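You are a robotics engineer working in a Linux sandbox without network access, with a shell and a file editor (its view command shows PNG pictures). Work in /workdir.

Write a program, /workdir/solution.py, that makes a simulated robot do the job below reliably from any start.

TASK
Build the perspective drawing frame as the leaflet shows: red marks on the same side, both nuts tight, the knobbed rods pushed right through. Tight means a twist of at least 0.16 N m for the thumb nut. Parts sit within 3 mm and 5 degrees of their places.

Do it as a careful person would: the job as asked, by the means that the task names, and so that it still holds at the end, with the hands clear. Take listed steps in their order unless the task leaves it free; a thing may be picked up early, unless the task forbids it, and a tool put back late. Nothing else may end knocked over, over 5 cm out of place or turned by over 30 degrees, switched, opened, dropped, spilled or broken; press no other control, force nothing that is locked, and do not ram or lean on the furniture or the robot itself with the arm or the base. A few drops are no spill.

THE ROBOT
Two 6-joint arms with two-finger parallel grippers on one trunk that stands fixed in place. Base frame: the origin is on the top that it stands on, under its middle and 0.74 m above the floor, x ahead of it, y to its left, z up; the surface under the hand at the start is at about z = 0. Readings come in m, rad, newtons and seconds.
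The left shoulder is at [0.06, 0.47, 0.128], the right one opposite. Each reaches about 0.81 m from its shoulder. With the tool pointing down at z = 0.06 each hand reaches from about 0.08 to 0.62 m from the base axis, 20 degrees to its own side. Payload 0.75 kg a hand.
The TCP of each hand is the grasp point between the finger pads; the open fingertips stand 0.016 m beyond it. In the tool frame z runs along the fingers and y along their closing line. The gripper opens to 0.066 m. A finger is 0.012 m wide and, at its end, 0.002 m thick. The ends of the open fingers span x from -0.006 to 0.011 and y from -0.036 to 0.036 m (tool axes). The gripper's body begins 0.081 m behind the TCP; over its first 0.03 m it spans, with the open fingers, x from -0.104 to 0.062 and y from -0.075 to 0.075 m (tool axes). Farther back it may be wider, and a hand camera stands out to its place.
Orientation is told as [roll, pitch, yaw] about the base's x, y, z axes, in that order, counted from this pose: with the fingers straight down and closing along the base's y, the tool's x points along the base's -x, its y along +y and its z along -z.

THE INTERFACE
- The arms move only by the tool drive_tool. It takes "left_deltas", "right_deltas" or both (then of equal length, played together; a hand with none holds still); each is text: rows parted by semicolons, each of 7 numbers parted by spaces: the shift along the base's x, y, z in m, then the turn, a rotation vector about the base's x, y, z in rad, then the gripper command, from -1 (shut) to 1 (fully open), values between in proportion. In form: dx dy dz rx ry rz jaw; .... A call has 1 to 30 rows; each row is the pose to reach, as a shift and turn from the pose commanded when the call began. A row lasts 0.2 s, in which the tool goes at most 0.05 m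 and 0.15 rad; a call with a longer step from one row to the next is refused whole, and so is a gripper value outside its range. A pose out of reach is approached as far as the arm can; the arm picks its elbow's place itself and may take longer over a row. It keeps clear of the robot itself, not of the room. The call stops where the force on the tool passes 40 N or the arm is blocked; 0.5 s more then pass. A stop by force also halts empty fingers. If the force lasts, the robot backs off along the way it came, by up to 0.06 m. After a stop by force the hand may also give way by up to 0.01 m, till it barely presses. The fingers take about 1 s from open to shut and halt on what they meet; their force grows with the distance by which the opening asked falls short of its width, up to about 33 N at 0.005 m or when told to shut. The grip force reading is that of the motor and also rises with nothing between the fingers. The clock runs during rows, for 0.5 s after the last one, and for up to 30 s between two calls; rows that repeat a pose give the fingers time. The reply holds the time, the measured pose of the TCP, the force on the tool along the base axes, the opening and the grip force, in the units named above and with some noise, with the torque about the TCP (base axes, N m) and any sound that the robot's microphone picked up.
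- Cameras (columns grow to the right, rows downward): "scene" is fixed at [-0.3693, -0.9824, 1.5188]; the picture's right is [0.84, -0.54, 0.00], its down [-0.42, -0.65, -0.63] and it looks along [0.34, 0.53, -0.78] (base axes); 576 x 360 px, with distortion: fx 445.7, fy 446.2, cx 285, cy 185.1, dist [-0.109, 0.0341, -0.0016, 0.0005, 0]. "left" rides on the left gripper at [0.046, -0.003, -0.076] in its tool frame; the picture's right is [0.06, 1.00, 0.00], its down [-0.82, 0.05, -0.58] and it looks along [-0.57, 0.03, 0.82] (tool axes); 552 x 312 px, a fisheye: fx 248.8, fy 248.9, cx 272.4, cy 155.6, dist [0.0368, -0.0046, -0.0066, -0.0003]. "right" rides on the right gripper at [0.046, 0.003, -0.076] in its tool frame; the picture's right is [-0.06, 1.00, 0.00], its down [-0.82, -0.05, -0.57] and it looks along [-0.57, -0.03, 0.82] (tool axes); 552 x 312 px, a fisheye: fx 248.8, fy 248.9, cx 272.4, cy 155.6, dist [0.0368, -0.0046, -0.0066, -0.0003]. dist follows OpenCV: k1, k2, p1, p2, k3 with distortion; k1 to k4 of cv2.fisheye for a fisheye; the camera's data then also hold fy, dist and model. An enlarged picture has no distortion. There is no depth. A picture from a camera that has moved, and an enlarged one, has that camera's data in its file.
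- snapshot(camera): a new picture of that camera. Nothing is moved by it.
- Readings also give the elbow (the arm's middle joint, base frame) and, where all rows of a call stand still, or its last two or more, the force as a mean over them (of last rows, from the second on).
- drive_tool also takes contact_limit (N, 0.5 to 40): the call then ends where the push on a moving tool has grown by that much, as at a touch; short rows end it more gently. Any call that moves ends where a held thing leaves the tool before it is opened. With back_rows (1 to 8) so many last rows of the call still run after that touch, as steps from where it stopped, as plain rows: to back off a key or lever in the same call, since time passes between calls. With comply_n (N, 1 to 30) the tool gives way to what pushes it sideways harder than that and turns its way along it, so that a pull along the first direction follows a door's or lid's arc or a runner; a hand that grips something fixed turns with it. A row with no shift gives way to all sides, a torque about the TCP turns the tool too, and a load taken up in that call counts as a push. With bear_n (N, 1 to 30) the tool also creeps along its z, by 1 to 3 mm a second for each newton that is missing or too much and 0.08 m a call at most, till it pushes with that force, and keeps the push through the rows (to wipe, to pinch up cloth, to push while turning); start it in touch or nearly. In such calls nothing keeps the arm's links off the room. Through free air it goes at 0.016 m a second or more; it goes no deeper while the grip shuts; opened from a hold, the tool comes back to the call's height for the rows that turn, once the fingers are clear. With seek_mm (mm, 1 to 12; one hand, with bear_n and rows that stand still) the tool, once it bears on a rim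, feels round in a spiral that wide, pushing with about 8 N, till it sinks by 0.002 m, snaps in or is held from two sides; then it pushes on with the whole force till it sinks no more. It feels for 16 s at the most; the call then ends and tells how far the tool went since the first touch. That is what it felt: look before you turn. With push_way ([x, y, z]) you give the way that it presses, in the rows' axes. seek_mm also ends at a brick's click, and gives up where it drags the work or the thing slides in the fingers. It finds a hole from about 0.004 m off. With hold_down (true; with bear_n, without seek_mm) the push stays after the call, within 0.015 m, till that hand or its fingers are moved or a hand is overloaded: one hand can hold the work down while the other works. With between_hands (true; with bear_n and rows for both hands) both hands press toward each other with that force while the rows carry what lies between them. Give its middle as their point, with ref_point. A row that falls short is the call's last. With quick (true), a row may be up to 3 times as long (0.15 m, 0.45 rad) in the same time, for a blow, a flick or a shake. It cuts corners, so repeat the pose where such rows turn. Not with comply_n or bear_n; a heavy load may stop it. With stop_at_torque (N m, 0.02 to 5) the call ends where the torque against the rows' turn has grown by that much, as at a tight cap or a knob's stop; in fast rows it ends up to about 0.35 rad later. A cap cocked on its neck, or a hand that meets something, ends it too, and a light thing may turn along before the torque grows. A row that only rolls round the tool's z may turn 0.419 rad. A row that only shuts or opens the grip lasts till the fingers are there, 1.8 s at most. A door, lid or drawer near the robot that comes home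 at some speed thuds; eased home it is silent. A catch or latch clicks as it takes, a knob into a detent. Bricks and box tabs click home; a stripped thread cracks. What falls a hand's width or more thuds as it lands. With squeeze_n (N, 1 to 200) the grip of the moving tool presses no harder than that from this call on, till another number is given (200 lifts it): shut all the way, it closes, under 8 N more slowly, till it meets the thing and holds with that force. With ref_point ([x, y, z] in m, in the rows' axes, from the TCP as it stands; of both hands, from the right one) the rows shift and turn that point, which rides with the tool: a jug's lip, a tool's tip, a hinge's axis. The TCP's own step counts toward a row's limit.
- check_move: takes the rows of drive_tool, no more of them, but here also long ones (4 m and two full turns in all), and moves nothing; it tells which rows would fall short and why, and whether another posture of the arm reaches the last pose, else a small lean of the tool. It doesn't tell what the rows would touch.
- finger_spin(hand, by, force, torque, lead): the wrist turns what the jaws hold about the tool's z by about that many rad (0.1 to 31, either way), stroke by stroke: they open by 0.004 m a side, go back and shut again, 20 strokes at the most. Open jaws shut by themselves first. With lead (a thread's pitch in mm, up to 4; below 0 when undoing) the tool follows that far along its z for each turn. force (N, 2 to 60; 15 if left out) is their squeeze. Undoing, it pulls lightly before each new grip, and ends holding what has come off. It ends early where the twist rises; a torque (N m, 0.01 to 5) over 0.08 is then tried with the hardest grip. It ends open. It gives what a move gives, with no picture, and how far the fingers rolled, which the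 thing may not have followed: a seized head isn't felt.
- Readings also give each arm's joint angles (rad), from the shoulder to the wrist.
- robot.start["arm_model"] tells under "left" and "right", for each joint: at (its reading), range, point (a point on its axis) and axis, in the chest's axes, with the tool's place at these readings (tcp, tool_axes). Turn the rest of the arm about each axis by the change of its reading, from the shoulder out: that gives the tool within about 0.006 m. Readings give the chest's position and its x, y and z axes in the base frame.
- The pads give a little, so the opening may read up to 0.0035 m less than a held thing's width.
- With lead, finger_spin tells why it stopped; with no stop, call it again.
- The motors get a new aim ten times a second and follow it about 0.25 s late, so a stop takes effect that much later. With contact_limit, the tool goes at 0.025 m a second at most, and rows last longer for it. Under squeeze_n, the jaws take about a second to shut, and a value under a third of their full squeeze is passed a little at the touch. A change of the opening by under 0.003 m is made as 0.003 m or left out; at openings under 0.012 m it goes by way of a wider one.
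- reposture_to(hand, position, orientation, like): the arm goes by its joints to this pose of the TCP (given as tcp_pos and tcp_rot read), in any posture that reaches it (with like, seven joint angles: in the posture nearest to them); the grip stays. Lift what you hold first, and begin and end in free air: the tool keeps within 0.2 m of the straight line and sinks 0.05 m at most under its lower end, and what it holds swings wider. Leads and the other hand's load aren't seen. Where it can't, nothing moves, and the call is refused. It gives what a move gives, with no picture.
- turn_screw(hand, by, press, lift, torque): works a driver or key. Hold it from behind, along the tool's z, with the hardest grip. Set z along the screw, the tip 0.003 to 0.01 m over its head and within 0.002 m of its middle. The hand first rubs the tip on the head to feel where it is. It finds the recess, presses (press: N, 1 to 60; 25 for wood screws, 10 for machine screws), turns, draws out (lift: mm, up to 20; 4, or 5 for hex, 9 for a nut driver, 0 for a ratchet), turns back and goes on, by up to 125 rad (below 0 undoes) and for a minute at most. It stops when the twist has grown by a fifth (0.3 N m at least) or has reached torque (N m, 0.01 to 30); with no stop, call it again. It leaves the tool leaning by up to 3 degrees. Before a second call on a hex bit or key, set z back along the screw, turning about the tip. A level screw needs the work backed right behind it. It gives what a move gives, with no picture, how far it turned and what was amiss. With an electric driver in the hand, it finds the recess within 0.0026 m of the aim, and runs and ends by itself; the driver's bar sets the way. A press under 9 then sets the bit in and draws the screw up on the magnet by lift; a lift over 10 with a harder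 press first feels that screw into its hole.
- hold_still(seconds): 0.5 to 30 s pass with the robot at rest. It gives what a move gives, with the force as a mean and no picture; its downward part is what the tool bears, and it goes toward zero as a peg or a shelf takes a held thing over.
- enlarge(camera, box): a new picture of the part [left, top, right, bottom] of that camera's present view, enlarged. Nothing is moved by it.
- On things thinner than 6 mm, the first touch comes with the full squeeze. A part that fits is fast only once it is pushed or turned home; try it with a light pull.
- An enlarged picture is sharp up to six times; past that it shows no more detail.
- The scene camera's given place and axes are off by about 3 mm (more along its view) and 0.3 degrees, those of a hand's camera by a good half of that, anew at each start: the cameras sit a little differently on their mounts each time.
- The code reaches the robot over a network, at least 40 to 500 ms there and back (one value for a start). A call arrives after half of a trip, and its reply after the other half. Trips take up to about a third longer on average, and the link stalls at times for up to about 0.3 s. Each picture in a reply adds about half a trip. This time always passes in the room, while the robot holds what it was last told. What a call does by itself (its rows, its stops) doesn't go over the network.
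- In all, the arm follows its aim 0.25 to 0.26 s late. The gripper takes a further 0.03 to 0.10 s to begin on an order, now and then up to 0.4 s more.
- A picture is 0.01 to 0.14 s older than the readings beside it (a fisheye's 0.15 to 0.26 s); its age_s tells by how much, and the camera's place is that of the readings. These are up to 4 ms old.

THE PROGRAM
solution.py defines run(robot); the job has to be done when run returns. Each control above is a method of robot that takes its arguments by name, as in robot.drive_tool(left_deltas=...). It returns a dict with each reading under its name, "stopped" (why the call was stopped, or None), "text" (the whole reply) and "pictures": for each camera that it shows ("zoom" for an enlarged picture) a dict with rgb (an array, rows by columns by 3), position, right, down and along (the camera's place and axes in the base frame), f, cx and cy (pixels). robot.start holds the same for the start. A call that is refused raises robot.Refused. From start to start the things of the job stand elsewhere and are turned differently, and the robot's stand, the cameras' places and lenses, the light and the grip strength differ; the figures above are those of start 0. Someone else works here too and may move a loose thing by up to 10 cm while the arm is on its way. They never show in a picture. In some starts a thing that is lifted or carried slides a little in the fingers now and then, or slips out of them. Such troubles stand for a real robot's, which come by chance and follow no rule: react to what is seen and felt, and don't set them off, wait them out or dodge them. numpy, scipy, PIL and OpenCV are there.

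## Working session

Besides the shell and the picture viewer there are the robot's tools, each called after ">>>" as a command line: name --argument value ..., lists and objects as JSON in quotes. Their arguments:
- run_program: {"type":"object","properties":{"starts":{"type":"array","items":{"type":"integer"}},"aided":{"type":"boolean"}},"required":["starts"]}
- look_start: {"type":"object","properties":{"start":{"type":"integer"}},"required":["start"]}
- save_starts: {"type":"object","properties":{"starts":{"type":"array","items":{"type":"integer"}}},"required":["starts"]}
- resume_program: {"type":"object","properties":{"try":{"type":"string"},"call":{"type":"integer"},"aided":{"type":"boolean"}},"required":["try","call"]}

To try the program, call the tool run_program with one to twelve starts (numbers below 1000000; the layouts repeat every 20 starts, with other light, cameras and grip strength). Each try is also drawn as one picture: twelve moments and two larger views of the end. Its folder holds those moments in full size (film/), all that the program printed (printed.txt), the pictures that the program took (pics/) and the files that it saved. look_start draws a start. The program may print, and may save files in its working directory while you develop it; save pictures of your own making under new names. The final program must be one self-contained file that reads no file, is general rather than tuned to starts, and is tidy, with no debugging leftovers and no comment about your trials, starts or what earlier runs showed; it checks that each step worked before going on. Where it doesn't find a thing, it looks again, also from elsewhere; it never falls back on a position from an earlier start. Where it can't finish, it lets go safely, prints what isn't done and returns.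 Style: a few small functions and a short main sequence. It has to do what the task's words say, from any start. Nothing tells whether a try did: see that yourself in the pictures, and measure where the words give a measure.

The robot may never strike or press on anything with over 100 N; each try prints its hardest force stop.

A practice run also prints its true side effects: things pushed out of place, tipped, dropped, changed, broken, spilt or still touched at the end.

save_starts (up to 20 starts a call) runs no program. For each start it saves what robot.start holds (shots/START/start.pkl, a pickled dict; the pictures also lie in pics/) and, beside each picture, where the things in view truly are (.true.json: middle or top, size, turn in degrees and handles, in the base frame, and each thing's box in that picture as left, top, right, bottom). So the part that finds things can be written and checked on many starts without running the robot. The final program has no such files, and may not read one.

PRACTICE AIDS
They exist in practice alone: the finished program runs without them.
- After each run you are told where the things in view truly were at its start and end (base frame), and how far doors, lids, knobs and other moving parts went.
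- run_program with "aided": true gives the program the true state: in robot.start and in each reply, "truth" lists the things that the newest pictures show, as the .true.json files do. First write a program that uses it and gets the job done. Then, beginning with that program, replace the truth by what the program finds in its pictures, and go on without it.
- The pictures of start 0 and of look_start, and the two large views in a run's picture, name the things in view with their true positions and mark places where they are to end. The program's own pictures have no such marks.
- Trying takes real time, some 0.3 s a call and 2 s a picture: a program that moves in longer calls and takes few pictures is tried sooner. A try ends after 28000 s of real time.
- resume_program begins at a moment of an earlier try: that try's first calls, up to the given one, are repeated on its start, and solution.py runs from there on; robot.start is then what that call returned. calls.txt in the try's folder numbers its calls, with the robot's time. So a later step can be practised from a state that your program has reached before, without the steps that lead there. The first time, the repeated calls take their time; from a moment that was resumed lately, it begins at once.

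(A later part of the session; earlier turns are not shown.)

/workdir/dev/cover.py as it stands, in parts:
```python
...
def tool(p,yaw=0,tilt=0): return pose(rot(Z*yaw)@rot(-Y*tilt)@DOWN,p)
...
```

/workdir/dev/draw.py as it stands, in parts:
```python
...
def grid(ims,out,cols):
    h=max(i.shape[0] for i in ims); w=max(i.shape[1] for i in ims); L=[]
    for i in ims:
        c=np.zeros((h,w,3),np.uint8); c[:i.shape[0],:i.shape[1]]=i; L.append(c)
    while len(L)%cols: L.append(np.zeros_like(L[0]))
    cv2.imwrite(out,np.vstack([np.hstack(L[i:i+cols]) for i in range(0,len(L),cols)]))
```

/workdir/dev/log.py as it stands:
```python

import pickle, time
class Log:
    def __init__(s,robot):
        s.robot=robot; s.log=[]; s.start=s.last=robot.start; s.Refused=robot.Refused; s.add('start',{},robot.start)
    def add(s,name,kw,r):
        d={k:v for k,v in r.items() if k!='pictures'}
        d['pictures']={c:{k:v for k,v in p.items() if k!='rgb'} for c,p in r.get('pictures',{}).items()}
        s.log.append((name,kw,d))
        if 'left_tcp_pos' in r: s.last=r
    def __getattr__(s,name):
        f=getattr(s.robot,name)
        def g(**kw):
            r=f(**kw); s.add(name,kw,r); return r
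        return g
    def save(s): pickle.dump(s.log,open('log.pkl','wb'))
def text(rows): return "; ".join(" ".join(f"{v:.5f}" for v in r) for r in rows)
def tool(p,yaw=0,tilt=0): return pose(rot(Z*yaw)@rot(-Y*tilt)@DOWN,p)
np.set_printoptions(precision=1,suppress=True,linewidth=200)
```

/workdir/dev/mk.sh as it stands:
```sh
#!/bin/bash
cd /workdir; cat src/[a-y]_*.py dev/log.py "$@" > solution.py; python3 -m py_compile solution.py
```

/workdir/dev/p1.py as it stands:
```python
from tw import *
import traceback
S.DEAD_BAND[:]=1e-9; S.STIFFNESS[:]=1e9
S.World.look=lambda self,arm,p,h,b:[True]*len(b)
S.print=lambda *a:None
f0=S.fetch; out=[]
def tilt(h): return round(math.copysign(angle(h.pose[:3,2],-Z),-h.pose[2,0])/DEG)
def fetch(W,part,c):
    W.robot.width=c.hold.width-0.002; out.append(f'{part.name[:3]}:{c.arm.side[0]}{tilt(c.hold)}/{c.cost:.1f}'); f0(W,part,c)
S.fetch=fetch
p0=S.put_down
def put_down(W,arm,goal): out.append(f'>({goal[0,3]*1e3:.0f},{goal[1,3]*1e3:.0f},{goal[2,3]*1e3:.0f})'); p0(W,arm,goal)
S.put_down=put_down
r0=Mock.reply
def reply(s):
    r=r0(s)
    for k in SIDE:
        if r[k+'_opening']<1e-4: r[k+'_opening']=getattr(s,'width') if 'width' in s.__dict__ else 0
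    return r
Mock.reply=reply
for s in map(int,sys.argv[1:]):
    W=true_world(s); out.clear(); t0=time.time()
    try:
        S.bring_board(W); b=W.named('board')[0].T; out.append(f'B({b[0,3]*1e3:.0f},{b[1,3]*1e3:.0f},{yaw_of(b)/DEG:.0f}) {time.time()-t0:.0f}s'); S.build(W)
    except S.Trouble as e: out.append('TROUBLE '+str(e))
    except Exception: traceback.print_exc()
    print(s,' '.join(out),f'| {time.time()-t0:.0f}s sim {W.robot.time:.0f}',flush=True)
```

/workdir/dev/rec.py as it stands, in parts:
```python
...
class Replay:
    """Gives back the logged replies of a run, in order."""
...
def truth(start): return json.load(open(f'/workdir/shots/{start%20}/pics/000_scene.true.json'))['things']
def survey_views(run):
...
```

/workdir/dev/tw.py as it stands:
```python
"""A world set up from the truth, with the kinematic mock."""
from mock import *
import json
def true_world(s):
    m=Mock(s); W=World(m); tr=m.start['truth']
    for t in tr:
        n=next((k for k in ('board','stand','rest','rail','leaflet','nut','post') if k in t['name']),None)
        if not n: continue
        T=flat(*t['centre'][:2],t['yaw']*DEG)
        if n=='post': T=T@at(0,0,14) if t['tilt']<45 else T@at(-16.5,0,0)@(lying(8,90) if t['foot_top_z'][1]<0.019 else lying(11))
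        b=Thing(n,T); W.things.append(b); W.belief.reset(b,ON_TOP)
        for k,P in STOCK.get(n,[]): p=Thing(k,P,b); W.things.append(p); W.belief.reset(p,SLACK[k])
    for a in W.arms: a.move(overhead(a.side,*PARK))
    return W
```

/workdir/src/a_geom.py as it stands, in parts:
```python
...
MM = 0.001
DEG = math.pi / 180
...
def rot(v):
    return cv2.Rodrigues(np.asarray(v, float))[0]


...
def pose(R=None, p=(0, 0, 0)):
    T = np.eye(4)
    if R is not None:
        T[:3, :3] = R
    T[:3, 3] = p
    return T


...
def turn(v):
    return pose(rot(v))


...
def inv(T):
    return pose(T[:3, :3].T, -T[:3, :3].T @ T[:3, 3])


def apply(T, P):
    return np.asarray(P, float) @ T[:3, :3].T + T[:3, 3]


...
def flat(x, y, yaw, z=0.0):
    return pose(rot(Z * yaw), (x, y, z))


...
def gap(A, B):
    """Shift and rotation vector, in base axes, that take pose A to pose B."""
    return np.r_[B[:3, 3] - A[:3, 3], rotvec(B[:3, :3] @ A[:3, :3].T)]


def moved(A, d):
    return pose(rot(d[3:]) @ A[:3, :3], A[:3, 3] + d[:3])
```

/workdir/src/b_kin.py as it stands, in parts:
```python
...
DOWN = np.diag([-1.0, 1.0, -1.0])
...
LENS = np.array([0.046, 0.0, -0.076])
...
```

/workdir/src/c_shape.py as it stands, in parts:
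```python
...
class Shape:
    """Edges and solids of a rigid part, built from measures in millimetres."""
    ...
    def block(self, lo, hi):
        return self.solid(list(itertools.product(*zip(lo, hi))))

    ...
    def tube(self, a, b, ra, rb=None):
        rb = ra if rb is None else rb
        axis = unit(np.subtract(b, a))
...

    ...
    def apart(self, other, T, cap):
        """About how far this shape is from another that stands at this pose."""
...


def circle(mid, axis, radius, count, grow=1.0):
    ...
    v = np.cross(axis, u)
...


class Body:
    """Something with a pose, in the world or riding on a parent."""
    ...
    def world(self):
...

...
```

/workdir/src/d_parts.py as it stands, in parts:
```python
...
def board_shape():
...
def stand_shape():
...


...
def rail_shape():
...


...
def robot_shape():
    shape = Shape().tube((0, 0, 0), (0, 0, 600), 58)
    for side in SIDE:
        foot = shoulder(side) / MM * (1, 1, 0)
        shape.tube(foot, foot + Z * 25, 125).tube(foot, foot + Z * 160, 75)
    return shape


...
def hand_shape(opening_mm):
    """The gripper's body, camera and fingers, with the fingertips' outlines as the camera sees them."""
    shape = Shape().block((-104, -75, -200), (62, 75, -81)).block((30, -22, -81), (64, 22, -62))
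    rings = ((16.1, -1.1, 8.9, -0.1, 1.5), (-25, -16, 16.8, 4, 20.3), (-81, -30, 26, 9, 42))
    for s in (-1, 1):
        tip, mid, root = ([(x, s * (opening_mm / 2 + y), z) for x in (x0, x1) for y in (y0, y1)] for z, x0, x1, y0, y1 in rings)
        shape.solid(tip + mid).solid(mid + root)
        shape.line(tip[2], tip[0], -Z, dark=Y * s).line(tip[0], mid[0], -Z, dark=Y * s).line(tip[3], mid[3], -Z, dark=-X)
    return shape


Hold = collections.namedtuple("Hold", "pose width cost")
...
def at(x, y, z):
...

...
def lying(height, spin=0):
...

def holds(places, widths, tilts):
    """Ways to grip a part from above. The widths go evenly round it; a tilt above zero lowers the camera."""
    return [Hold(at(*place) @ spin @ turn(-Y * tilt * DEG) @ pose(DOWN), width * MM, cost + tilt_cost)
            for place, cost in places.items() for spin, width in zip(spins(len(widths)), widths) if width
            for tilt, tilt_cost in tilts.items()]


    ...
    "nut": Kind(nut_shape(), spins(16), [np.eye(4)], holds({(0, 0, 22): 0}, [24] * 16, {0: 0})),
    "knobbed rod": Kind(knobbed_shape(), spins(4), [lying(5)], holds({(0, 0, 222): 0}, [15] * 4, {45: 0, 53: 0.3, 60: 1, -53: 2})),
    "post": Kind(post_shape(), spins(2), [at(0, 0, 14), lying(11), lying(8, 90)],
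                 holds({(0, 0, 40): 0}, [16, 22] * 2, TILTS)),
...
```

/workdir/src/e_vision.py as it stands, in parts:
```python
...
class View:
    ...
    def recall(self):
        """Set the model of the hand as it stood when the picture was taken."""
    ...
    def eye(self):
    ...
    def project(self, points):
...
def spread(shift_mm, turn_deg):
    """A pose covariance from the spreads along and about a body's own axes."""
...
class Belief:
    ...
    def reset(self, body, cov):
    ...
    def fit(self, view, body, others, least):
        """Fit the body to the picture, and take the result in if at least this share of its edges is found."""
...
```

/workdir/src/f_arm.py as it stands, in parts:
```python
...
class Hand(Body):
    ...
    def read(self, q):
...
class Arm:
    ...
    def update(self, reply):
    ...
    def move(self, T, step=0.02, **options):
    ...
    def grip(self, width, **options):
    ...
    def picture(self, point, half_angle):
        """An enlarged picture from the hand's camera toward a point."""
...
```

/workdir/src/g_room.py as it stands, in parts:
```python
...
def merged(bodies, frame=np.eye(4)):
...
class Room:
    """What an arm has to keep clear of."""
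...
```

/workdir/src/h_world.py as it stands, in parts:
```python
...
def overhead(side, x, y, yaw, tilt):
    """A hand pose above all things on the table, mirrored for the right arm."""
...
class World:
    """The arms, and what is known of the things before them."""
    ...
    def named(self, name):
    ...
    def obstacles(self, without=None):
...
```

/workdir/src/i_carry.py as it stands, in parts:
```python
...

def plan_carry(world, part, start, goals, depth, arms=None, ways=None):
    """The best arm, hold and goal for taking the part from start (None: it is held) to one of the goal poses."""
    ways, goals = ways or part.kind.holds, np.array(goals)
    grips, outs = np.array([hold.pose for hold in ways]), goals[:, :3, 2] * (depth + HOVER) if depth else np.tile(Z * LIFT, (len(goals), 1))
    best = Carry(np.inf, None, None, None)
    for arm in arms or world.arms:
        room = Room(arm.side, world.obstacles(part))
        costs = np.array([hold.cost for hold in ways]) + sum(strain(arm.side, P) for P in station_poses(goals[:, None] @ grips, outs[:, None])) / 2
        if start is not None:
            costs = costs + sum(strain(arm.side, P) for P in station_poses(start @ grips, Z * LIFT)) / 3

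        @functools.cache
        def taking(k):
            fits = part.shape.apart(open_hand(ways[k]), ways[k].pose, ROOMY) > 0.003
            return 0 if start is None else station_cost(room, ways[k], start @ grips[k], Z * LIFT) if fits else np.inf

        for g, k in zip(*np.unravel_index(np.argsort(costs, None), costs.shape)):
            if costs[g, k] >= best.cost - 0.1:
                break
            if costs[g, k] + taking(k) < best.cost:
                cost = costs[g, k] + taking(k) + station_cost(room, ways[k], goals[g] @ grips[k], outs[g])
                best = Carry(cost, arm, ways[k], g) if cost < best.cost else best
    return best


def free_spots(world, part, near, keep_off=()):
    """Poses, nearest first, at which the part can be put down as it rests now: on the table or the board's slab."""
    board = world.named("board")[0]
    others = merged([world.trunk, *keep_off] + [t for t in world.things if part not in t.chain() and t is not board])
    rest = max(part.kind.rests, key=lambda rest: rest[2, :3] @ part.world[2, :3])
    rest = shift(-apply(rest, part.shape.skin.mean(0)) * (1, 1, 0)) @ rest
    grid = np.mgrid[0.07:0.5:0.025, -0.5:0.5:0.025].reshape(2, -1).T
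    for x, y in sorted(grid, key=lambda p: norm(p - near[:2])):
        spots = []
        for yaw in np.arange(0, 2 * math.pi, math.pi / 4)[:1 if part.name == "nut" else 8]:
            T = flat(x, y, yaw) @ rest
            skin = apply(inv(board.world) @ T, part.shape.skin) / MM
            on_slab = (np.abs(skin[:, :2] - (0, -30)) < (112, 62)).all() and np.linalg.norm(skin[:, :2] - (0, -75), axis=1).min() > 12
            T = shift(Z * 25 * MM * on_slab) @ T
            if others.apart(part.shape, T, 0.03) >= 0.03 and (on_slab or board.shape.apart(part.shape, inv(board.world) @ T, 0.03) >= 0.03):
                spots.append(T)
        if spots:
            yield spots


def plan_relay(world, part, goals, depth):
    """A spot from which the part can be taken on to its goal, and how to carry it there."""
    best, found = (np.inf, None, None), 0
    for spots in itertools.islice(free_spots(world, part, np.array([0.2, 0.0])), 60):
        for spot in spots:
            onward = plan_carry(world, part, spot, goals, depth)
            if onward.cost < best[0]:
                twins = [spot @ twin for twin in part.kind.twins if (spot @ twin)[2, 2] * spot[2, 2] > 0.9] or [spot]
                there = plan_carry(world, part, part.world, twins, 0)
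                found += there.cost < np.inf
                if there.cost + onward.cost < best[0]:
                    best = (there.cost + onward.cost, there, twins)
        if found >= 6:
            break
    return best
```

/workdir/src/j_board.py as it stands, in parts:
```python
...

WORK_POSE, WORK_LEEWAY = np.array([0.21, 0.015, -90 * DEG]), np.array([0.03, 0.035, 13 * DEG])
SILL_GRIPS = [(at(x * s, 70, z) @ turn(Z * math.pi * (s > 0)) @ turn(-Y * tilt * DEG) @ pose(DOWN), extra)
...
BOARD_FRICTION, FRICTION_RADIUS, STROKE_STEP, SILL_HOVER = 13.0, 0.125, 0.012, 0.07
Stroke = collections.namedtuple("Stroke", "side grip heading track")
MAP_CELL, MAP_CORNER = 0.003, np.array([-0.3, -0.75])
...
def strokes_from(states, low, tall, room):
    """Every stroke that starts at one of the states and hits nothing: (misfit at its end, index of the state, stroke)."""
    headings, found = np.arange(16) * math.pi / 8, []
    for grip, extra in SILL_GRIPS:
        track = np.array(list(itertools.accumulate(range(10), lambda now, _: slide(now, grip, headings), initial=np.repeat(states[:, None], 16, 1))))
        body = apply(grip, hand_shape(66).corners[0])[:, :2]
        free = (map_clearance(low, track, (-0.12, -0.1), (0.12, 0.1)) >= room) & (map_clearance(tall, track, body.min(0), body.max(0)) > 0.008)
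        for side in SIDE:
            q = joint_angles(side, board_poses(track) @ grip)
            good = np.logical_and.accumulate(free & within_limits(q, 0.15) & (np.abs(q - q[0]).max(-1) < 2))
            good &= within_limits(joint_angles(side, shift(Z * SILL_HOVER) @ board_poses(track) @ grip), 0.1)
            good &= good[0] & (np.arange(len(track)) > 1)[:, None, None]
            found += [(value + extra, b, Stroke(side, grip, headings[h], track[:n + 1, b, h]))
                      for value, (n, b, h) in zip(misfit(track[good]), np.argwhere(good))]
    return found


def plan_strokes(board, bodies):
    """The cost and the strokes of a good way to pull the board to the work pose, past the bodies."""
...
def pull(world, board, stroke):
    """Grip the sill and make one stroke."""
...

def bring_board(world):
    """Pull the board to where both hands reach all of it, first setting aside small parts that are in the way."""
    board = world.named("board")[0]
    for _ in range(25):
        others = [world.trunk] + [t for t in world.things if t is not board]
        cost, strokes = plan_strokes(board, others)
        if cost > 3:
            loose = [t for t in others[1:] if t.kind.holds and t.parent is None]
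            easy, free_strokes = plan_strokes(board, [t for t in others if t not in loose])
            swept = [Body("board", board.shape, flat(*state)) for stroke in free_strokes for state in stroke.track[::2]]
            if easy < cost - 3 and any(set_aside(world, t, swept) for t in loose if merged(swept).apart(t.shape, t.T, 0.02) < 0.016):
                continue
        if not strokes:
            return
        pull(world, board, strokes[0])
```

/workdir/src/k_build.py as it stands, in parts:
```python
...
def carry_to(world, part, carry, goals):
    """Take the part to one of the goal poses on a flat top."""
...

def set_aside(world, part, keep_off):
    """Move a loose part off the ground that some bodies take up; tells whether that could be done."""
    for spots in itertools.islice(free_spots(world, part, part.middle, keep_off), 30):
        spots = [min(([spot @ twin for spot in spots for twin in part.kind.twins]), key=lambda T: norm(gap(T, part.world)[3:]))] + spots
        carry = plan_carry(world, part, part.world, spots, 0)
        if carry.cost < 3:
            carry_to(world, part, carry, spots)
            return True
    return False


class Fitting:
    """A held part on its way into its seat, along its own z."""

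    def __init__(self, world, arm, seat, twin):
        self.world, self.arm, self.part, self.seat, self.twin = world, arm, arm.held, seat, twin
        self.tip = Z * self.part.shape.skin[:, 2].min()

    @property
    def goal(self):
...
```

```bash
cd /workdir && python3 - <<'E'
p='src/d_parts.py'; s=open(p).read()
s=s.replace('''def holds(places, widths, tilts):
    """Ways to grip a part from above. The widths go evenly round it; a tilt above zero lowers the camera."""
    return [Hold(at(*place) @ spin @ turn(-Y * tilt * DEG) @ pose(DOWN), width * MM, cost + tilt_cost)''','''def holds(places, widths, tilts, pad=np.eye(4)):
    """Ways to grip a part from above at a point of the pads. The widths go evenly round it; a tilt lowers the camera."""
    return [Hold(at(*place) @ spin @ turn(-Y * tilt * DEG) @ pose(DOWN) @ inv(pad), width * MM, cost + tilt_cost)''')
s=s.replace("holds({(0, 0, 222): 0}, [15] * 4, {45: 0, 53: 0.3, 60: 1, -53: 2}))","\n                        holds({(0, 0, 222.5): 0}, [15] * 4, {45: 0, 53: 0.3, 60: 1, -53: 2}, at(3.5, 0, 10)))").replace("[lying(5)], \n","[lying(5)],\n")
open(p,'w').write(s)

p='src/i_carry.py'; s=open(p).read()
s=s.replace("def plan_carry(world, part, start, goals, depth, arms=None, ways=None):","def plan_carry(world, part, start, goals, depth=0, arms=None, ways=None, planned=()):")
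s=s.replace("Room(arm.side, world.obstacles(part))","Room(arm.side, [*world.obstacles(part), *planned])")
s=s.replace("twins, 0)","twins)")
s=s.replace("grid = np.mgrid[0.07:0.5:0.025, -0.5:0.5:0.025]","grid = np.mgrid[0.07:0.5:0.02, -0.5:0.5:0.025]")
open(p,'w').write(s)

p='src/k_build.py'; s=open(p).read()
a=s.index('def set_aside'); b=s.index('class Fitting')
s=s[:a]+'''def set_aside(world, part, planned):
    """Move a loose part to where planned bodies neither touch it nor wall it in; tells whether it was moved."""
    def safe(T):
        return merged(planned).apart(part.shape, T, 0.02) > 0.016 and plan_carry(world, part, T, [T], planned=planned).cost < 5

    if safe(part.world):
        return False
    for spots in itertools.islice(free_spots(world, part, part.middle, planned), 80):
        spots = [spot @ twin for spot in spots if safe(spot) for twin in part.kind.twins[:1 if spot[2, 2] < 0.9 else None]]
        carry = spots and plan_carry(world, part, part.world, spots)
        if carry and carry.cost < 6:
            carry_to(world, part, carry, spots)
            return True
    return False


'''+s[b:]
open(p,'w').write(s)

p='src/j_board.py'; s=open(p).read()
a=s.index('def bring_board')
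s=s[:a]+'''def bring_board(world):
    """Pull the board to where both hands reach all of it, and set aside small parts that are in the way."""
    board = world.named("board")[0]
    loose = [thing for thing in world.things if thing.kind.holds and thing.parent is None]
    for _ in range(30):
        cost, strokes = plan_strokes(board, world.obstacles(board))
        if cost > 3:
            easy, free_strokes = plan_strokes(board, [body for body in world.obstacles(board) if body not in loose])
            swept = [Body("board", board.shape, flat(*state)) for stroke in free_strokes for state in stroke.track[::-2][::-1]]
            if easy < cost - 3 and any(set_aside(world, part, swept + [Body("frame", FRAME, parent=swept[-1])]) for part in loose):
                continue
        if not strokes:
            break
        pull(world, board, strokes[0])
    for part in loose:
        set_aside(world, part, [Body("frame", FRAME, parent=board)])
'''
s=s.replace('Stroke = coll','FRAME = Shape().block((-110, 50, 37), (110, 86, 190))\nStroke = coll')
open(p,'w').write(s)
E
export OMP_NUM_THREADS=1 OPENBLAS_NUM_THREADS=1; (timeout 570 python3 dev/p1.py 0 1 2 3 4 5 6 7 8 9 > /tmp/o1 2>&1 &  timeout 570 python3 dev/p1.py 10 11 12 13 14 15 16 17 18 19 > /tmp/o2 2>&1; wait); cat /tmp/o1 /tmp/o2 | cut -c1-600 | tail -40
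```

```text
0 B(211,-16,-94) 12s upr:l24/1.7 upr:l0/0.0 rod:l16/0.5 rod:l8/0.1 rod:l0/0.0 rai:r0/1.5 nut:r0/2.1 nut:r0/2.1 >(170,-0,25) nut:l0/2.1 kno:r45/2.5 kno:r53/2.4 pos:l0/0.0 pee:l-8/2.8 | 28s sim 599
1 rai:r0/2.8 >(70,-175,0) B(216,16,-91) 2s upr:l16/0.7 upr:l0/0.0 rod:l8/0.1 rod:l0/0.0 rod:l0/0.0 rai:r0/2.2 nut:r0/2.1 nut:r0/2.1 >(170,25,25) nut:l0/2.1 TROUBLE no way is found to bring a knobbed rod to its seat | 24s sim 394
2 B(212,21,-91) 1s upr:l16/0.6 upr:l0/0.0 rod:l8/0.1 rod:l0/0.0 rod:l0/0.0 rai:r0/2.3 nut:r0/2.1 nut:r0/2.1 >(170,25,25) nut:l0/2.1 kno:r45/2.4 kno:r53/2.4 pos:l24/2.7 pee:l32/4.1 | 20s sim 521
3 rai:r0/2.8 >(150,-275,0) nut:r0/2.1 >(430,-150,0) B(192,27,-93) 53s upr:l16/0.5 upr:l0/0.0 rod:l8/0.1 rod:l0/0.0 rod:l0/0.0 rai:r0/2.2 nut:r0/2.1 nut:r0/2.1 >(150,25,25) nut:l0/2.1 kno:r45/2.6 kno:r53/2.4 pos:l-8/2.2 TROUBLE no way is found to bring a peep sight to its seat | 84s sim 754
4 B(208,21,-88) 4s upr:l16/0.5 upr:l0/0.0 rod:l8/0.1 rod:l0/0.0 rod:l0/0.0 rai:r0/2.3 nut:r0/2.1 nut:r0/2.1 >(170,25,25) nut:l0/2.1 kno:r45/2.4 kno:r53/2.4 pos:l0/0.3 pee:l16/2.8 | 23s sim 546
5 B(211,26,-91) 1s upr:l16/0.5 upr:l0/0.0 rod:l8/0.1 rod:l0/0.0 rod:l0/0.0 rai:r0/2.4 nut:r0/2.1 nut:r0/2.1 >(170,25,25) nut:l0/2.1 kno:r45/2.4 kno:r53/2.4 pos:l0/0.0 pee:l16/1.7 | 23s sim 527
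6 pos:r0/0.0 >(190,-175,14) B(209,7,-92) 20s upr:l16/1.0 upr:l0/0.0 rod:l8/0.2 rod:l0/0.1 rod:l0/0.0 rai:r0/2.0 nut:r0/2.1 TROUBLE no way is found to bring a nut to its seat | 41s sim 314
7 B(216,38,-94) 15s upr:l16/0.5 upr:l0/0.0 rod:l8/0.1 rod:l0/0.0 rod:l0/0.0 rai:r0/2.6 nut:r0/2.1 TROUBLE no way is found to bring a nut to its seat | 32s sim 333
8 B(196,-0,-85) 42s upr:l16/0.8 upr:l0/0.0 rod:l8/0.2 rod:l0/0.1 rod:l0/0.0 rai:r0/2.0 nut:r0/2.1 nut:r0/2.1 >(150,25,25) nut:l0/2.1 kno:r45/2.4 kno:r53/2.4 pos:l-8/2.3 >(370,25,14) pos:l-8/2.1 TROUBLE no way is found to bring a peep sight to its seat | 113s sim 670
9 B(210,14,-92) 12s upr:l16/0.7 upr:l0/0.0 rod:l8/0.2 rod:l0/0.0 rod:l0/0.0 rai:r0/2.2 nut:r0/2.1 TROUBLE no way is found to bring a nut to its seat | 29s sim 290
10 B(203,11,-90) 3s upr:l16/0.7 upr:l0/0.0 rod:l8/0.1 rod:l0/0.0 rod:l0/0.0 rai:r0/2.2 nut:r0/2.1 nut:l0/2.1 kno:r45/2.4 kno:r53/2.4 pos:l0/0.3 pee:l-60/10.1 | 17s sim 542
11 B(203,24,-95) 0s upr:l16/0.5 upr:l0/0.0 rod:l8/0.1 rod:l0/0.0 rod:l0/0.0 rai:r0/2.2 nut:r0/2.1 nut:r0/2.1 >(170,25,25) nut:l0/2.1 kno:r45/2.7 kno:r53/2.4 pos:l0/0.9 pee:l60/8.2 | 22s sim 505
12 B(211,-3,-89) 6s upr:l16/1.3 upr:l0/0.0 rod:l8/0.5 rod:l8/0.1 rod:l0/0.0 rai:r0/2.0 nut:r0/2.1 nut:r0/2.1 >(170,25,25) nut:l0/2.1 kno:r45/2.4 kno:r53/2.4 pos:l0/0.0 pee:l24/3.5 | 24s sim 607
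13 B(212,15,-90) 11s upr:l16/0.7 upr:l0/0.0 rod:l8/0.1 rod:l0/0.0 rod:l0/0.0 rai:r0/2.2 nut:r0/2.1 nut:r0/2.1 >(170,25,25) nut:l0/2.1 kno:r45/2.4 kno:r53/2.4 pos:l0/0.0 pee:l16/1.2 | 38s sim 618
14 B(212,16,-92) 6s upr:l16/0.7 upr:l0/0.0 rod:l8/0.1 rod:l0/0.0 rod:l0/0.0 rai:r0/2.2 nut:r0/2.1 TROUBLE no way is found to bring a nut to its seat | 22s sim 302
15 nut:r0/2.1 >(350,-150,0) B(205,30,-90) 17s upr:l16/0.5 upr:l0/0.0 rod:l8/0.1 rod:l0/0.0 rod:l0/0.0 rai:r0/2.4 nut:r0/2.1 nut:r0/2.5 >(170,25,25) nut:l0/2.1 TROUBLE no way is found to bring a knobbed rod to its seat | 45s sim 362
16 pos:l0/0.0 >(210,275,14) nut:r0/2.1 >(370,-50,0) B(201,16,-92) 57s upr:l16/0.6 upr:l0/0.0 rod:l8/0.1 rod:l0/0.0 rod:l0/0.0 rai:r0/2.2 nut:r0/2.1 TROUBLE no way is found to bring a nut to its seat | 72s sim 495
17 pos:l0/0.0 >(230,175,14) pos:l0/0.0 >(210,200,14) B(219,25,-80) 23s upr:l16/0.5 upr:l0/0.0 rod:l8/0.1 rod:l0/0.0 rod:l0/0.0 rai:r0/3.0 nut:r0/2.1 nut:r0/2.1 >(190,-25,25) nut:l0/2.1 kno:r45/2.4 kno:r53/2.4 pos:l0/1.5 TROUBLE no way is found to bring a peep sight to its seat | 60s sim 636
18 B(208,19,-91) 16s upr:l16/0.6 upr:l0/0.0 rod:l8/0.1 rod:l0/0.0 rod:l0/0.0 rai:r0/2.3 nut:r0/2.1 nut:r0/2.1 >(170,25,25) nut:l0/2.1 kno:r45/2.4 kno:r53/2.4 pos:r24/5.2 pee:l16/3.0 | 40s sim 627
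19 B(189,26,-95) 34s upr:l16/0.5 upr:l0/0.0 rod:l8/0.1 rod:l0/0.0 rod:l0/0.0 rai:r0/2.1 nut:r0/2.1 nut:r0/2.1 >(150,25,25) nut:l0/2.1 kno:r-53/4.3 kno:r53/2.9 TROUBLE no way is found to bring a post to its seat | 65s sim 546
```

```bash
cd /workdir && cat runs/002_start1/calls.txt | cut -c1-150 | head -20; ls runs/009_start1/film runs/009_start1/pics | head -70 | tr '\n' ' '; grep -n "enlarge" runs/009_start1/calls.txt | cut -c1-100 | head -40
```

```text
1 2.2 s drive_tool
2 2.5 s snapshot
3 2.9 s enlarge
4 3.3 s enlarge
5 3.7 s enlarge
6 4.0 s enlarge
7 4.4 s enlarge
8 4.8 s enlarge
9 5.1 s enlarge
10 5.5 s enlarge
11 5.9 s enlarge
12 6.3 s enlarge
13 6.6 s enlarge
14 7.0 s enlarge
15 7.3 s enlarge
runs/009_start1/film: 00_0s.png 01_12s.png 02_29s.png 03_41s.png 04_52s.png 05_70s.png 06_84s.png 07_104s.png 08_119s.png 09_134s.png 10_158s.png 11_167s.png  runs/009_start1/pics: 000_left.json 000_left.png 000_right.json 000_right.png 000_scene.json 000_scene.png 004_zoom.json 004_zoom.png 006_zoom.json 006_zoom.png 009_zoom.json 009_zoom.png 011_zoom.json 011_zoom.png 018_zoom.json 018_zoom.png 024_zoom.json 024_zoom.png 033_zoom.json 033_zoom.png 043_zoom.json 043_zoom.png 053_zoom.json 053_zoom.png 061_zoom.json 061_zoom.png 065_zoom.json 065_zoom.png 071_zoom.json 071_zoom.png 073_zoom.json 073_zoom.png 076_zoom.json 076_zoom.png 082_zoom.json 082_zoom.png 086_zoom.json 086_zoom.png 088_zoom.json 088_zoom.png 089_zoom.json 089_zoom.png 098_zoom.json 098_zoom.png 101_zoom.json 101_zoom.png 107_zoom.json 107_zoom.png 110_zoom.json 110_zoom.png 3:3 6.1 s enlarge
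5:5 9.6 s enlarge
7:7 12.7 s enlarge
9:9 14.8 s enlarge
15:15 23.4 s enlarge
19:19 30.1 s enlarge
27:27 39.2 s enlarge
35:35 48.1 s enlarge
43:43 59.9 s enlarge
50:50 68.4 s enlarge
53:53 73.0 s enlarge
57:57 84.0 s enlarge
59:59 87.8 s enlarge
61:61 89.9 s enlarge
66:66 97.0 s enlarge
69:69 104.2 s enlarge
71:71 108.7 s enlarge
72:72 109.0 s enlarge
79:79 125.1 s enlarge
81:81 127.2 s enlarge
86:86 134.4 s enlarge
89:89 141.4 s enlarge
```

```bash
cd /workdir && cat > dev/x6.py <<'E'
def aimed(P,dist,az,el):
    """hand pose whose camera looks at P from azimuth az (direction of view), el below the horizontal"""
    d=np.array([math.cos(az)*math.cos(el),math.sin(az)*math.cos(el),-math.sin(el)])
    R=rot(Z*az)@rot(-Y*(math.pi/2-el-0.3))@DOWN
    return pose(R,np.array(P)-d*dist-R@LENS)
def run(robot):
    L=Log(robot)
    try:
        W=World(L); a,b=W.arms
        b.move(overhead('right',*PARK),0.035)
        a.move(overhead('left',0.25,0.25,60,0),0.035)
        for yaw in (0,90,180,-90):
          for x in (0.15,0.13,0.11,0.09,0.07):
            T=tool((x,0.02,0.07),yaw*DEG-0.01); r=L.check_move(left_deltas=text([np.r_[gap(a.aim,T),1]])); print(yaw,x,r['text'][:110].replace('\n',' '))
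        P=(0.25,0.1,0.36)
        b.move(aimed(P,0.36,math.pi/2,0.1),0.035)
        for yaw in (0,-90):
            a.move(tool((0.25,0.1,0.26),yaw*DEG),0.035); a.jaw=0.03; a.grip(0.03); b.picture(P,0.45)
        a.move(overhead('left',*PARK),0.035)
        b.move(aimed((0,0,0.2),0.42,2.4,0.3),0.035); b.picture((0,0,0.2),0.6)
    finally: L.save()
E
dev/mk.sh dev/x6.py && python3 dev/mock.py 5 | tail -5
```

```text
-90 0.13 
-90 0.11 
-90 0.09 
-90 0.07 
24.1 29 3
```

>>> run_program --starts '[5]'

```text
start 5: the program ran to its end; ended at 28 s after 32 calls; force stops 0; side effects: none; picture: runs/012_start5/film.png
truly, at the start (base frame, m): weighted base board middle [0.342, 0.003, 0.019], turned -91.0 degrees; drilled upright middle [0.354, 0.362, 0.09], turned -98.0 degrees; drilled upright middle [0.345, 0.297, 0.09], turned -98.0 degrees; plain grid rod middle [0.283, 0.375, 0.085], turned -98.0 degrees; plain grid rod middle [0.277, 0.33, 0.085], turned -98.0 degrees; plain grid rod middle [0.271, 0.286, 0.085], turned -98.0 degrees; sight post middle [0.212, 0.254, 0.031], turned 94.0 degrees; peep sight middle [0.266, 0.238, 0.043], turned -98.0 degrees; knobbed grid rod middle [0.325, -0.323, 0.02], turned 171.0 degrees; knobbed grid rod middle [0.374, -0.33, 0.02], turned 171.0 degrees; head rail middle [0.169, -0.274, 0.008], turned -75.0 degrees; thumb nut middle [0.372, -0.174, 0.009], turned 70.0 degrees; thumb nut middle [0.456, -0.153, 0.009], turned 141.0 degrees; drilled stand middle [0.31, 0.297, 0.015], turned -98.0 degrees; notched rest middle [0.35, -0.323, 0.012], turned -98.0 degrees; leaflet middle [0.656, 0.005, 0.133], turned -90.0 degrees
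truly, at the end (base frame, m): weighted base board middle [0.342, 0.003, 0.019], turned -91.0 degrees; drilled upright middle [0.354, 0.362, 0.09], turned -98.0 degrees; drilled upright middle [0.345, 0.297, 0.09], turned -98.0 degrees; plain grid rod middle [0.283, 0.375, 0.085], turned -98.0 degrees; plain grid rod middle [0.277, 0.33, 0.085], turned -98.0 degrees; plain grid rod middle [0.271, 0.286, 0.085], turned -98.0 degrees; sight post middle [0.212, 0.254, 0.031], turned 94.0 degrees; peep sight middle [0.266, 0.238, 0.043], turned -98.0 degrees; knobbed grid rod middle [0.325, -0.323, 0.02], turned 171.0 degrees; knobbed grid rod middle [0.374, -0.33, 0.02], turned 171.0 degrees; head rail middle [0.169, -0.274, 0.008], turned -75.0 degrees; thumb nut middle [0.372, -0.174, 0.009], turned 70.0 degrees; drilled stand middle [0.31, 0.297, 0.015], turned -98.0 degrees; notched rest middle [0.35, -0.323, 0.012], turned -98.0 degrees
0 0.15 every row is in reach
0 0.13 every row is in reach
0 0.11 every row is in reach
0 0.09 every row is in reach
0 0.07 every row is in reach
90 0.15 every row is in reach
90 0.13 every row is in reach
90 0.11 every row is in reach
90 0.09 every row is in reach
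90 0.07 left hand would fall short: row 1 (row 1: the arm would meet the robot's body; short by 0.009 m and 0.07 rad; 
180 0.15 every row is in reach
180 0.13 every row is in reach
180 0.11 every row is in reach
180 0.09 left hand would fall short: row 1 (row 1: the arm would meet the robot's body; short by 0.012 m and 0.07 rad; 
180 0.07 left hand would fall short: row 1 (row 1: the arm would meet the robot's body; short by 0.035 m and 0.192 rad;
-90 0.15 every row is in reach
-90 0.13 every row is in reach
-90 0.11 every row is in reach
-90 0.09 every row is in reach
-90 0.07 left hand would fall short: row 1 (row 1: the arm would meet the robot's body; short by 0.009 m and 0.017 rad;
```

```bash
cd /workdir && cat > /tmp/g.py <<'E'
import sys; sys.path.insert(0,'/workdir/dev')
from rec import *
B,arms,V=survey_views('012_start5'); R=Replay('012_start5'); ims=[]; n=0
a=arms['left']
for k,(name,kw,d) in enumerate(R.log):
    if name=='drive_tool': a.update(d)
    if name=='enlarge':
        v=V[n]; v.recall(); im=np.ascontiguousarray((255*(v.rgb[...,::-1]/255)**0.6).astype(np.uint8))
        for sh,T in ((a.hand.shape,a.hand.T),) if n<2 else ((robot_shape(),np.eye(4)),):
            for c in sh.corners[:1 if n==2 else None]: cv2.polylines(im,[cv2.convexHull(v.project(apply(T,c)).astype(np.int32))],True,(0,255,0),1)
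        ims.append(im); n+=1
grid(ims,'/workdir/v/a.png',3)
E
python3 /tmp/g.py
```

```text
Traceback (most recent call last):
  File "/tmp/g.py", line 3, in <module>
    B,arms,V=survey_views('012_start5'); R=Replay('012_start5'); ims=[]; n=0
             ~~~~~~~~~~~~^^^^^^^^^^^^^^
  File "/workdir/dev/rec.py", line 32, in survey_views
    for a in arms.values(): a.update(d)
                            ~~~~~~~~^^^
  File "sol", line 854, in update
KeyError: 'left_opening'
```

View /workdir/v/a.png

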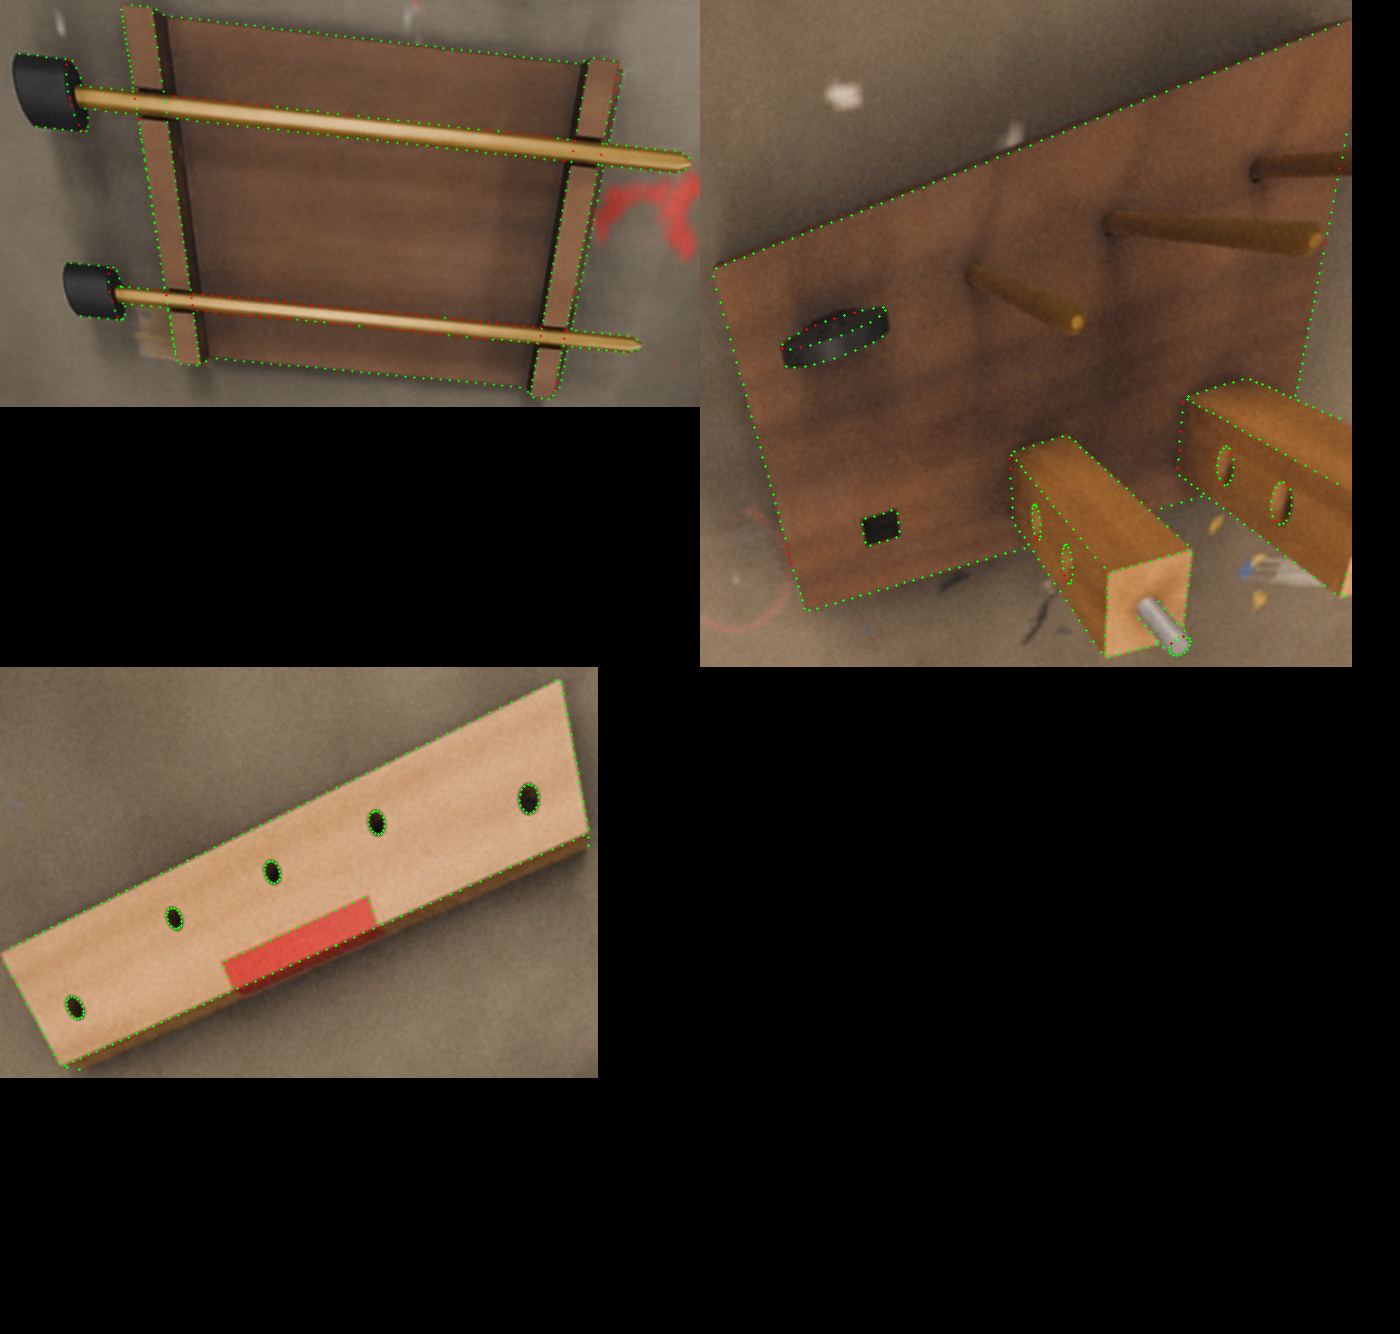

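```bash
cd /workdir && sed -i "s/^        else:$/        elif 'left_opening' in d:/" dev/rec.py && python3 /tmp/g.py && echo ok
```

```text
ok
```

View /workdir/v/a.png

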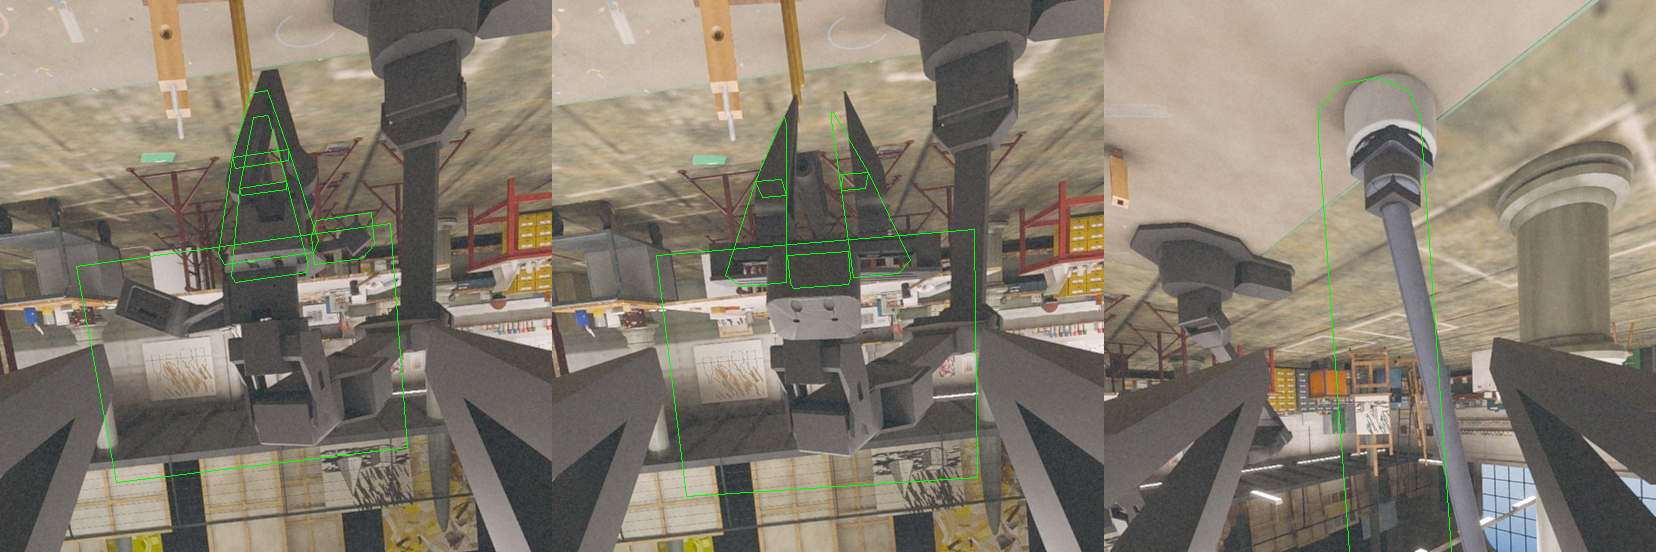

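```bash
cd /workdir && cat > /tmp/g.py <<'E'
import sys; sys.path.insert(0,'/workdir/dev')
from rec import *
ims=[]
for s in (100,103):
    B,arms,V=survey_views(f'011_start{s}'); V=V[:5]+V[6:11]; tr=truth(s)
    for name,sh in (('board',board_shape()),('stand',stand_shape()),('rail',rail_shape())):
        t=[x for x in tr if name in x['name']][0]; b=Body(name,sh,flat(*t['centre'][:2],t['yaw']*DEG)); B.reset(b,spread((.5,.5,0),(0,0,0.5)))
        for v in V: v.recall(); B.fit(v,b,[v.arm.hand],0.7)
    for v in (V[1],V[6]):
        v.recall(); im=np.ascontiguousarray((255*(v.rgb[...,::-1]/255)**0.6).astype(np.uint8))
        for c,r,col in (((0,0,0),.05,(0,255,0)),((0,0,.06),.05,(0,255,255)),((0,0,.13),.03,(0,0,255))): cv2.polylines(im,[v.project(circle(c,Z,r,40)).astype(np.int32)],True,col,1)
        ims.append(im[:260,:260] if v is V[1] else im[:260,-260:])
grid(ims,'/workdir/v/a.png',4)
E
python3 /tmp/g.py
```

```text
(no output)
```

View /workdir/v/a.png

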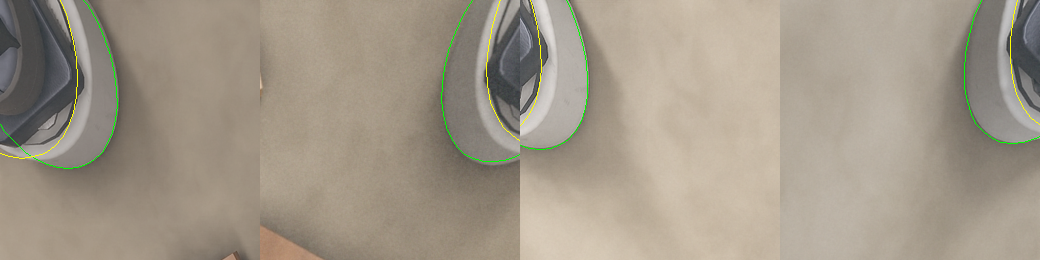

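```bash
cd /workdir && python3 - <<'E'
p='src/d_parts.py'; s=open(p).read()
s=s.replace("shape = Shape().tube((0, 0, 0), (0, 0, 600), 58)","shape = Shape().tube((0, 0, 0), (0, 0, 80), 53).tube((0, 0, 80), (0, 0, 135), 36).tube((0, 0, 135), (0, 0, 600), 22)")
s=s.replace("    shape = Shape().block((-104, -75, -200), (62, 75, -81)).block((30, -22, -81), (64, 22, -62))\n","""    shape = Shape().block((-34, -75, -114), (36, 75, -81)).block((-104, -28, -155), (0, 28, -90))
    shape.block((25, -24, -105), (64, 24, -62)).block((-42, -42, -225), (42, 42, -110))
""")
open(p,'w').write(s)
p='src/j_board.py'; s=open(p).read()
s=s.replace("body = apply(grip, hand_shape(66).corners[0])[:, :2]","body = apply(grip, np.vstack(hand_shape(66).corners[:3]))[:, :2]")
s=s.replace("np.array([0.21, 0.015, -90 * DEG]), np.array([0.03, 0.035, 13 * DEG])","np.array([0.22, 0.025, -90 * DEG]), np.array([0.025, 0.035, 13 * DEG])")
open(p,'w').write(s)
E
export OMP_NUM_THREADS=1 OPENBLAS_NUM_THREADS=1; (timeout 570 python3 dev/p1.py 0 1 2 3 4 5 6 7 8 9 > /tmp/o1 2>&1 &  timeout 570 python3 dev/p1.py 10 11 12 13 14 15 16 17 18 19 > /tmp/o2 2>&1; wait); cat /tmp/o1 /tmp/o2 | sed -E 's/ (upr|rod):l(0|8|16)\/0\.[0-9]//g; s/ nut:.0\/2.1//g' | cut -c1-600 | tail -40
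```

```text
0 B(211,-16,-94) 34s upr:l24/1.7 rai:r0/1.5 >(170,-0,25) kno:r45/2.3 kno:r45/2.2 pos:l0/0.0 pee:l-8/1.5 | 57s sim 616
1 pos:l0/0.0 >(370,225,14) rai:r0/2.8 >(70,-175,0) B(216,28,-89) 5s rai:r0/2.5 >(170,-25,25) TROUBLE no way is found to bring a knobbed rod to its seat | 38s sim 442
2 B(223,24,-91) 1s rai:r0/2.5 >(170,-25,25) kno:r45/2.1 kno:r45/2.1 pos:l24/1.7 pee:l24/1.5 | 30s sim 528
3 rai:r0/2.8 >(170,-250,0) >(430,-150,0) B(215,23,-91) 60s rai:r0/2.3 >(170,-25,25) kno:r45/2.1 kno:r45/2.1 pos:l0/0.0 pee:l16/0.5 | 89s sim 776
4 B(224,35,-89) 2s rai:r0/3.0 >(170,-25,25) kno:r45/2.1 kno:r45/2.2 pos:l0/0.0 pee:l16/0.5 | 36s sim 550
5 B(225,28,-91) 1s rai:r0/2.7 >(170,-0,25) kno:r45/2.1 kno:r45/2.1 pos:l0/0.0 pee:l16/0.5 | 28s sim 509
6 B(225,67,-89) 21s rai:r-12/3.4 nut:r0/2.7 >(190,-25,25) kno:r45/2.1 kno:r45/2.1 pos:l8/0.1 pee:l16/0.5 | 48s sim 589
7 B(218,36,-93) 13s rai:r0/2.6 TROUBLE no way is found to bring a nut to its seat | 41s sim 330
8 B(201,-3,-83) 51s rai:r0/2.0 >(150,25,25) kno:r45/2.1 kno:r45/2.1 pos:l16/0.7 pee:l16/0.6 | 79s sim 645
9 B(220,28,-91) 11s rai:r0/2.6 TROUBLE no way is found to bring a nut to its seat | 39s sim 280
10 B(225,20,-90) 5s rai:r0/2.4 kno:r45/2.1 kno:r45/2.1 pos:l0/0.0 pee:l16/0.5 | 19s sim 533
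11 B(214,36,-95) 1s rai:r0/2.4 >(170,-0,25) kno:r45/2.3 kno:r45/2.2 pos:l0/0.0 pee:l16/0.5 | 26s sim 494
12 B(224,-2,-89) 15s upr:l24/1.6 rai:r0/2.1 >(190,-50,25) kno:r45/2.1 kno:r45/2.1 pos:l0/0.0 pee:l24/1.5 | 42s sim 590
13 B(218,13,-94) 7s upr:l16/1.0 rai:r0/2.2 >(170,-25,25) kno:r45/2.2 kno:r45/2.2 pos:l0/0.0 pee:l16/0.5 | 34s sim 594
14 B(230,43,-89) 8s rai:r-12/2.9 TROUBLE no way is found to bring a nut to its seat | 38s sim 254
15 >(350,-125,0) B(205,30,-90) 17s rai:r0/2.4 >(170,-0,25) TROUBLE no way is found to bring a knobbed rod to its seat | 51s sim 364
16 pos:l0/0.0 >(190,275,14) >(370,-50,0) B(209,25,-99) 43s rai:r0/2.4 nut:r0/2.4 >(170,25,25) kno:r45/2.9 kno:r45/2.4 pos:l0/0.0 pee:l16/0.5 | 73s sim 690
17 pos:l0/0.0 >(230,200,14) B(215,21,-81) 24s rai:r0/2.6 >(170,25,25) kno:r45/2.1 kno:r45/2.2 pos:l16/1.0 TROUBLE no way is found to bring a peep sight to its seat | 62s sim 579
18 B(221,34,-93) 8s rai:r0/2.7 >(170,-25,25) kno:r45/2.2 kno:r45/2.1 pos:r24/2.3 pee:l16/0.5 | 36s sim 609
19 B(225,9,-95) 26s upr:l16/1.3 rai:r0/2.1 >(170,-0,25) kno:r45/2.2 kno:r45/2.2 TROUBLE no way is found to bring a post to its seat | 58s sim 587
```

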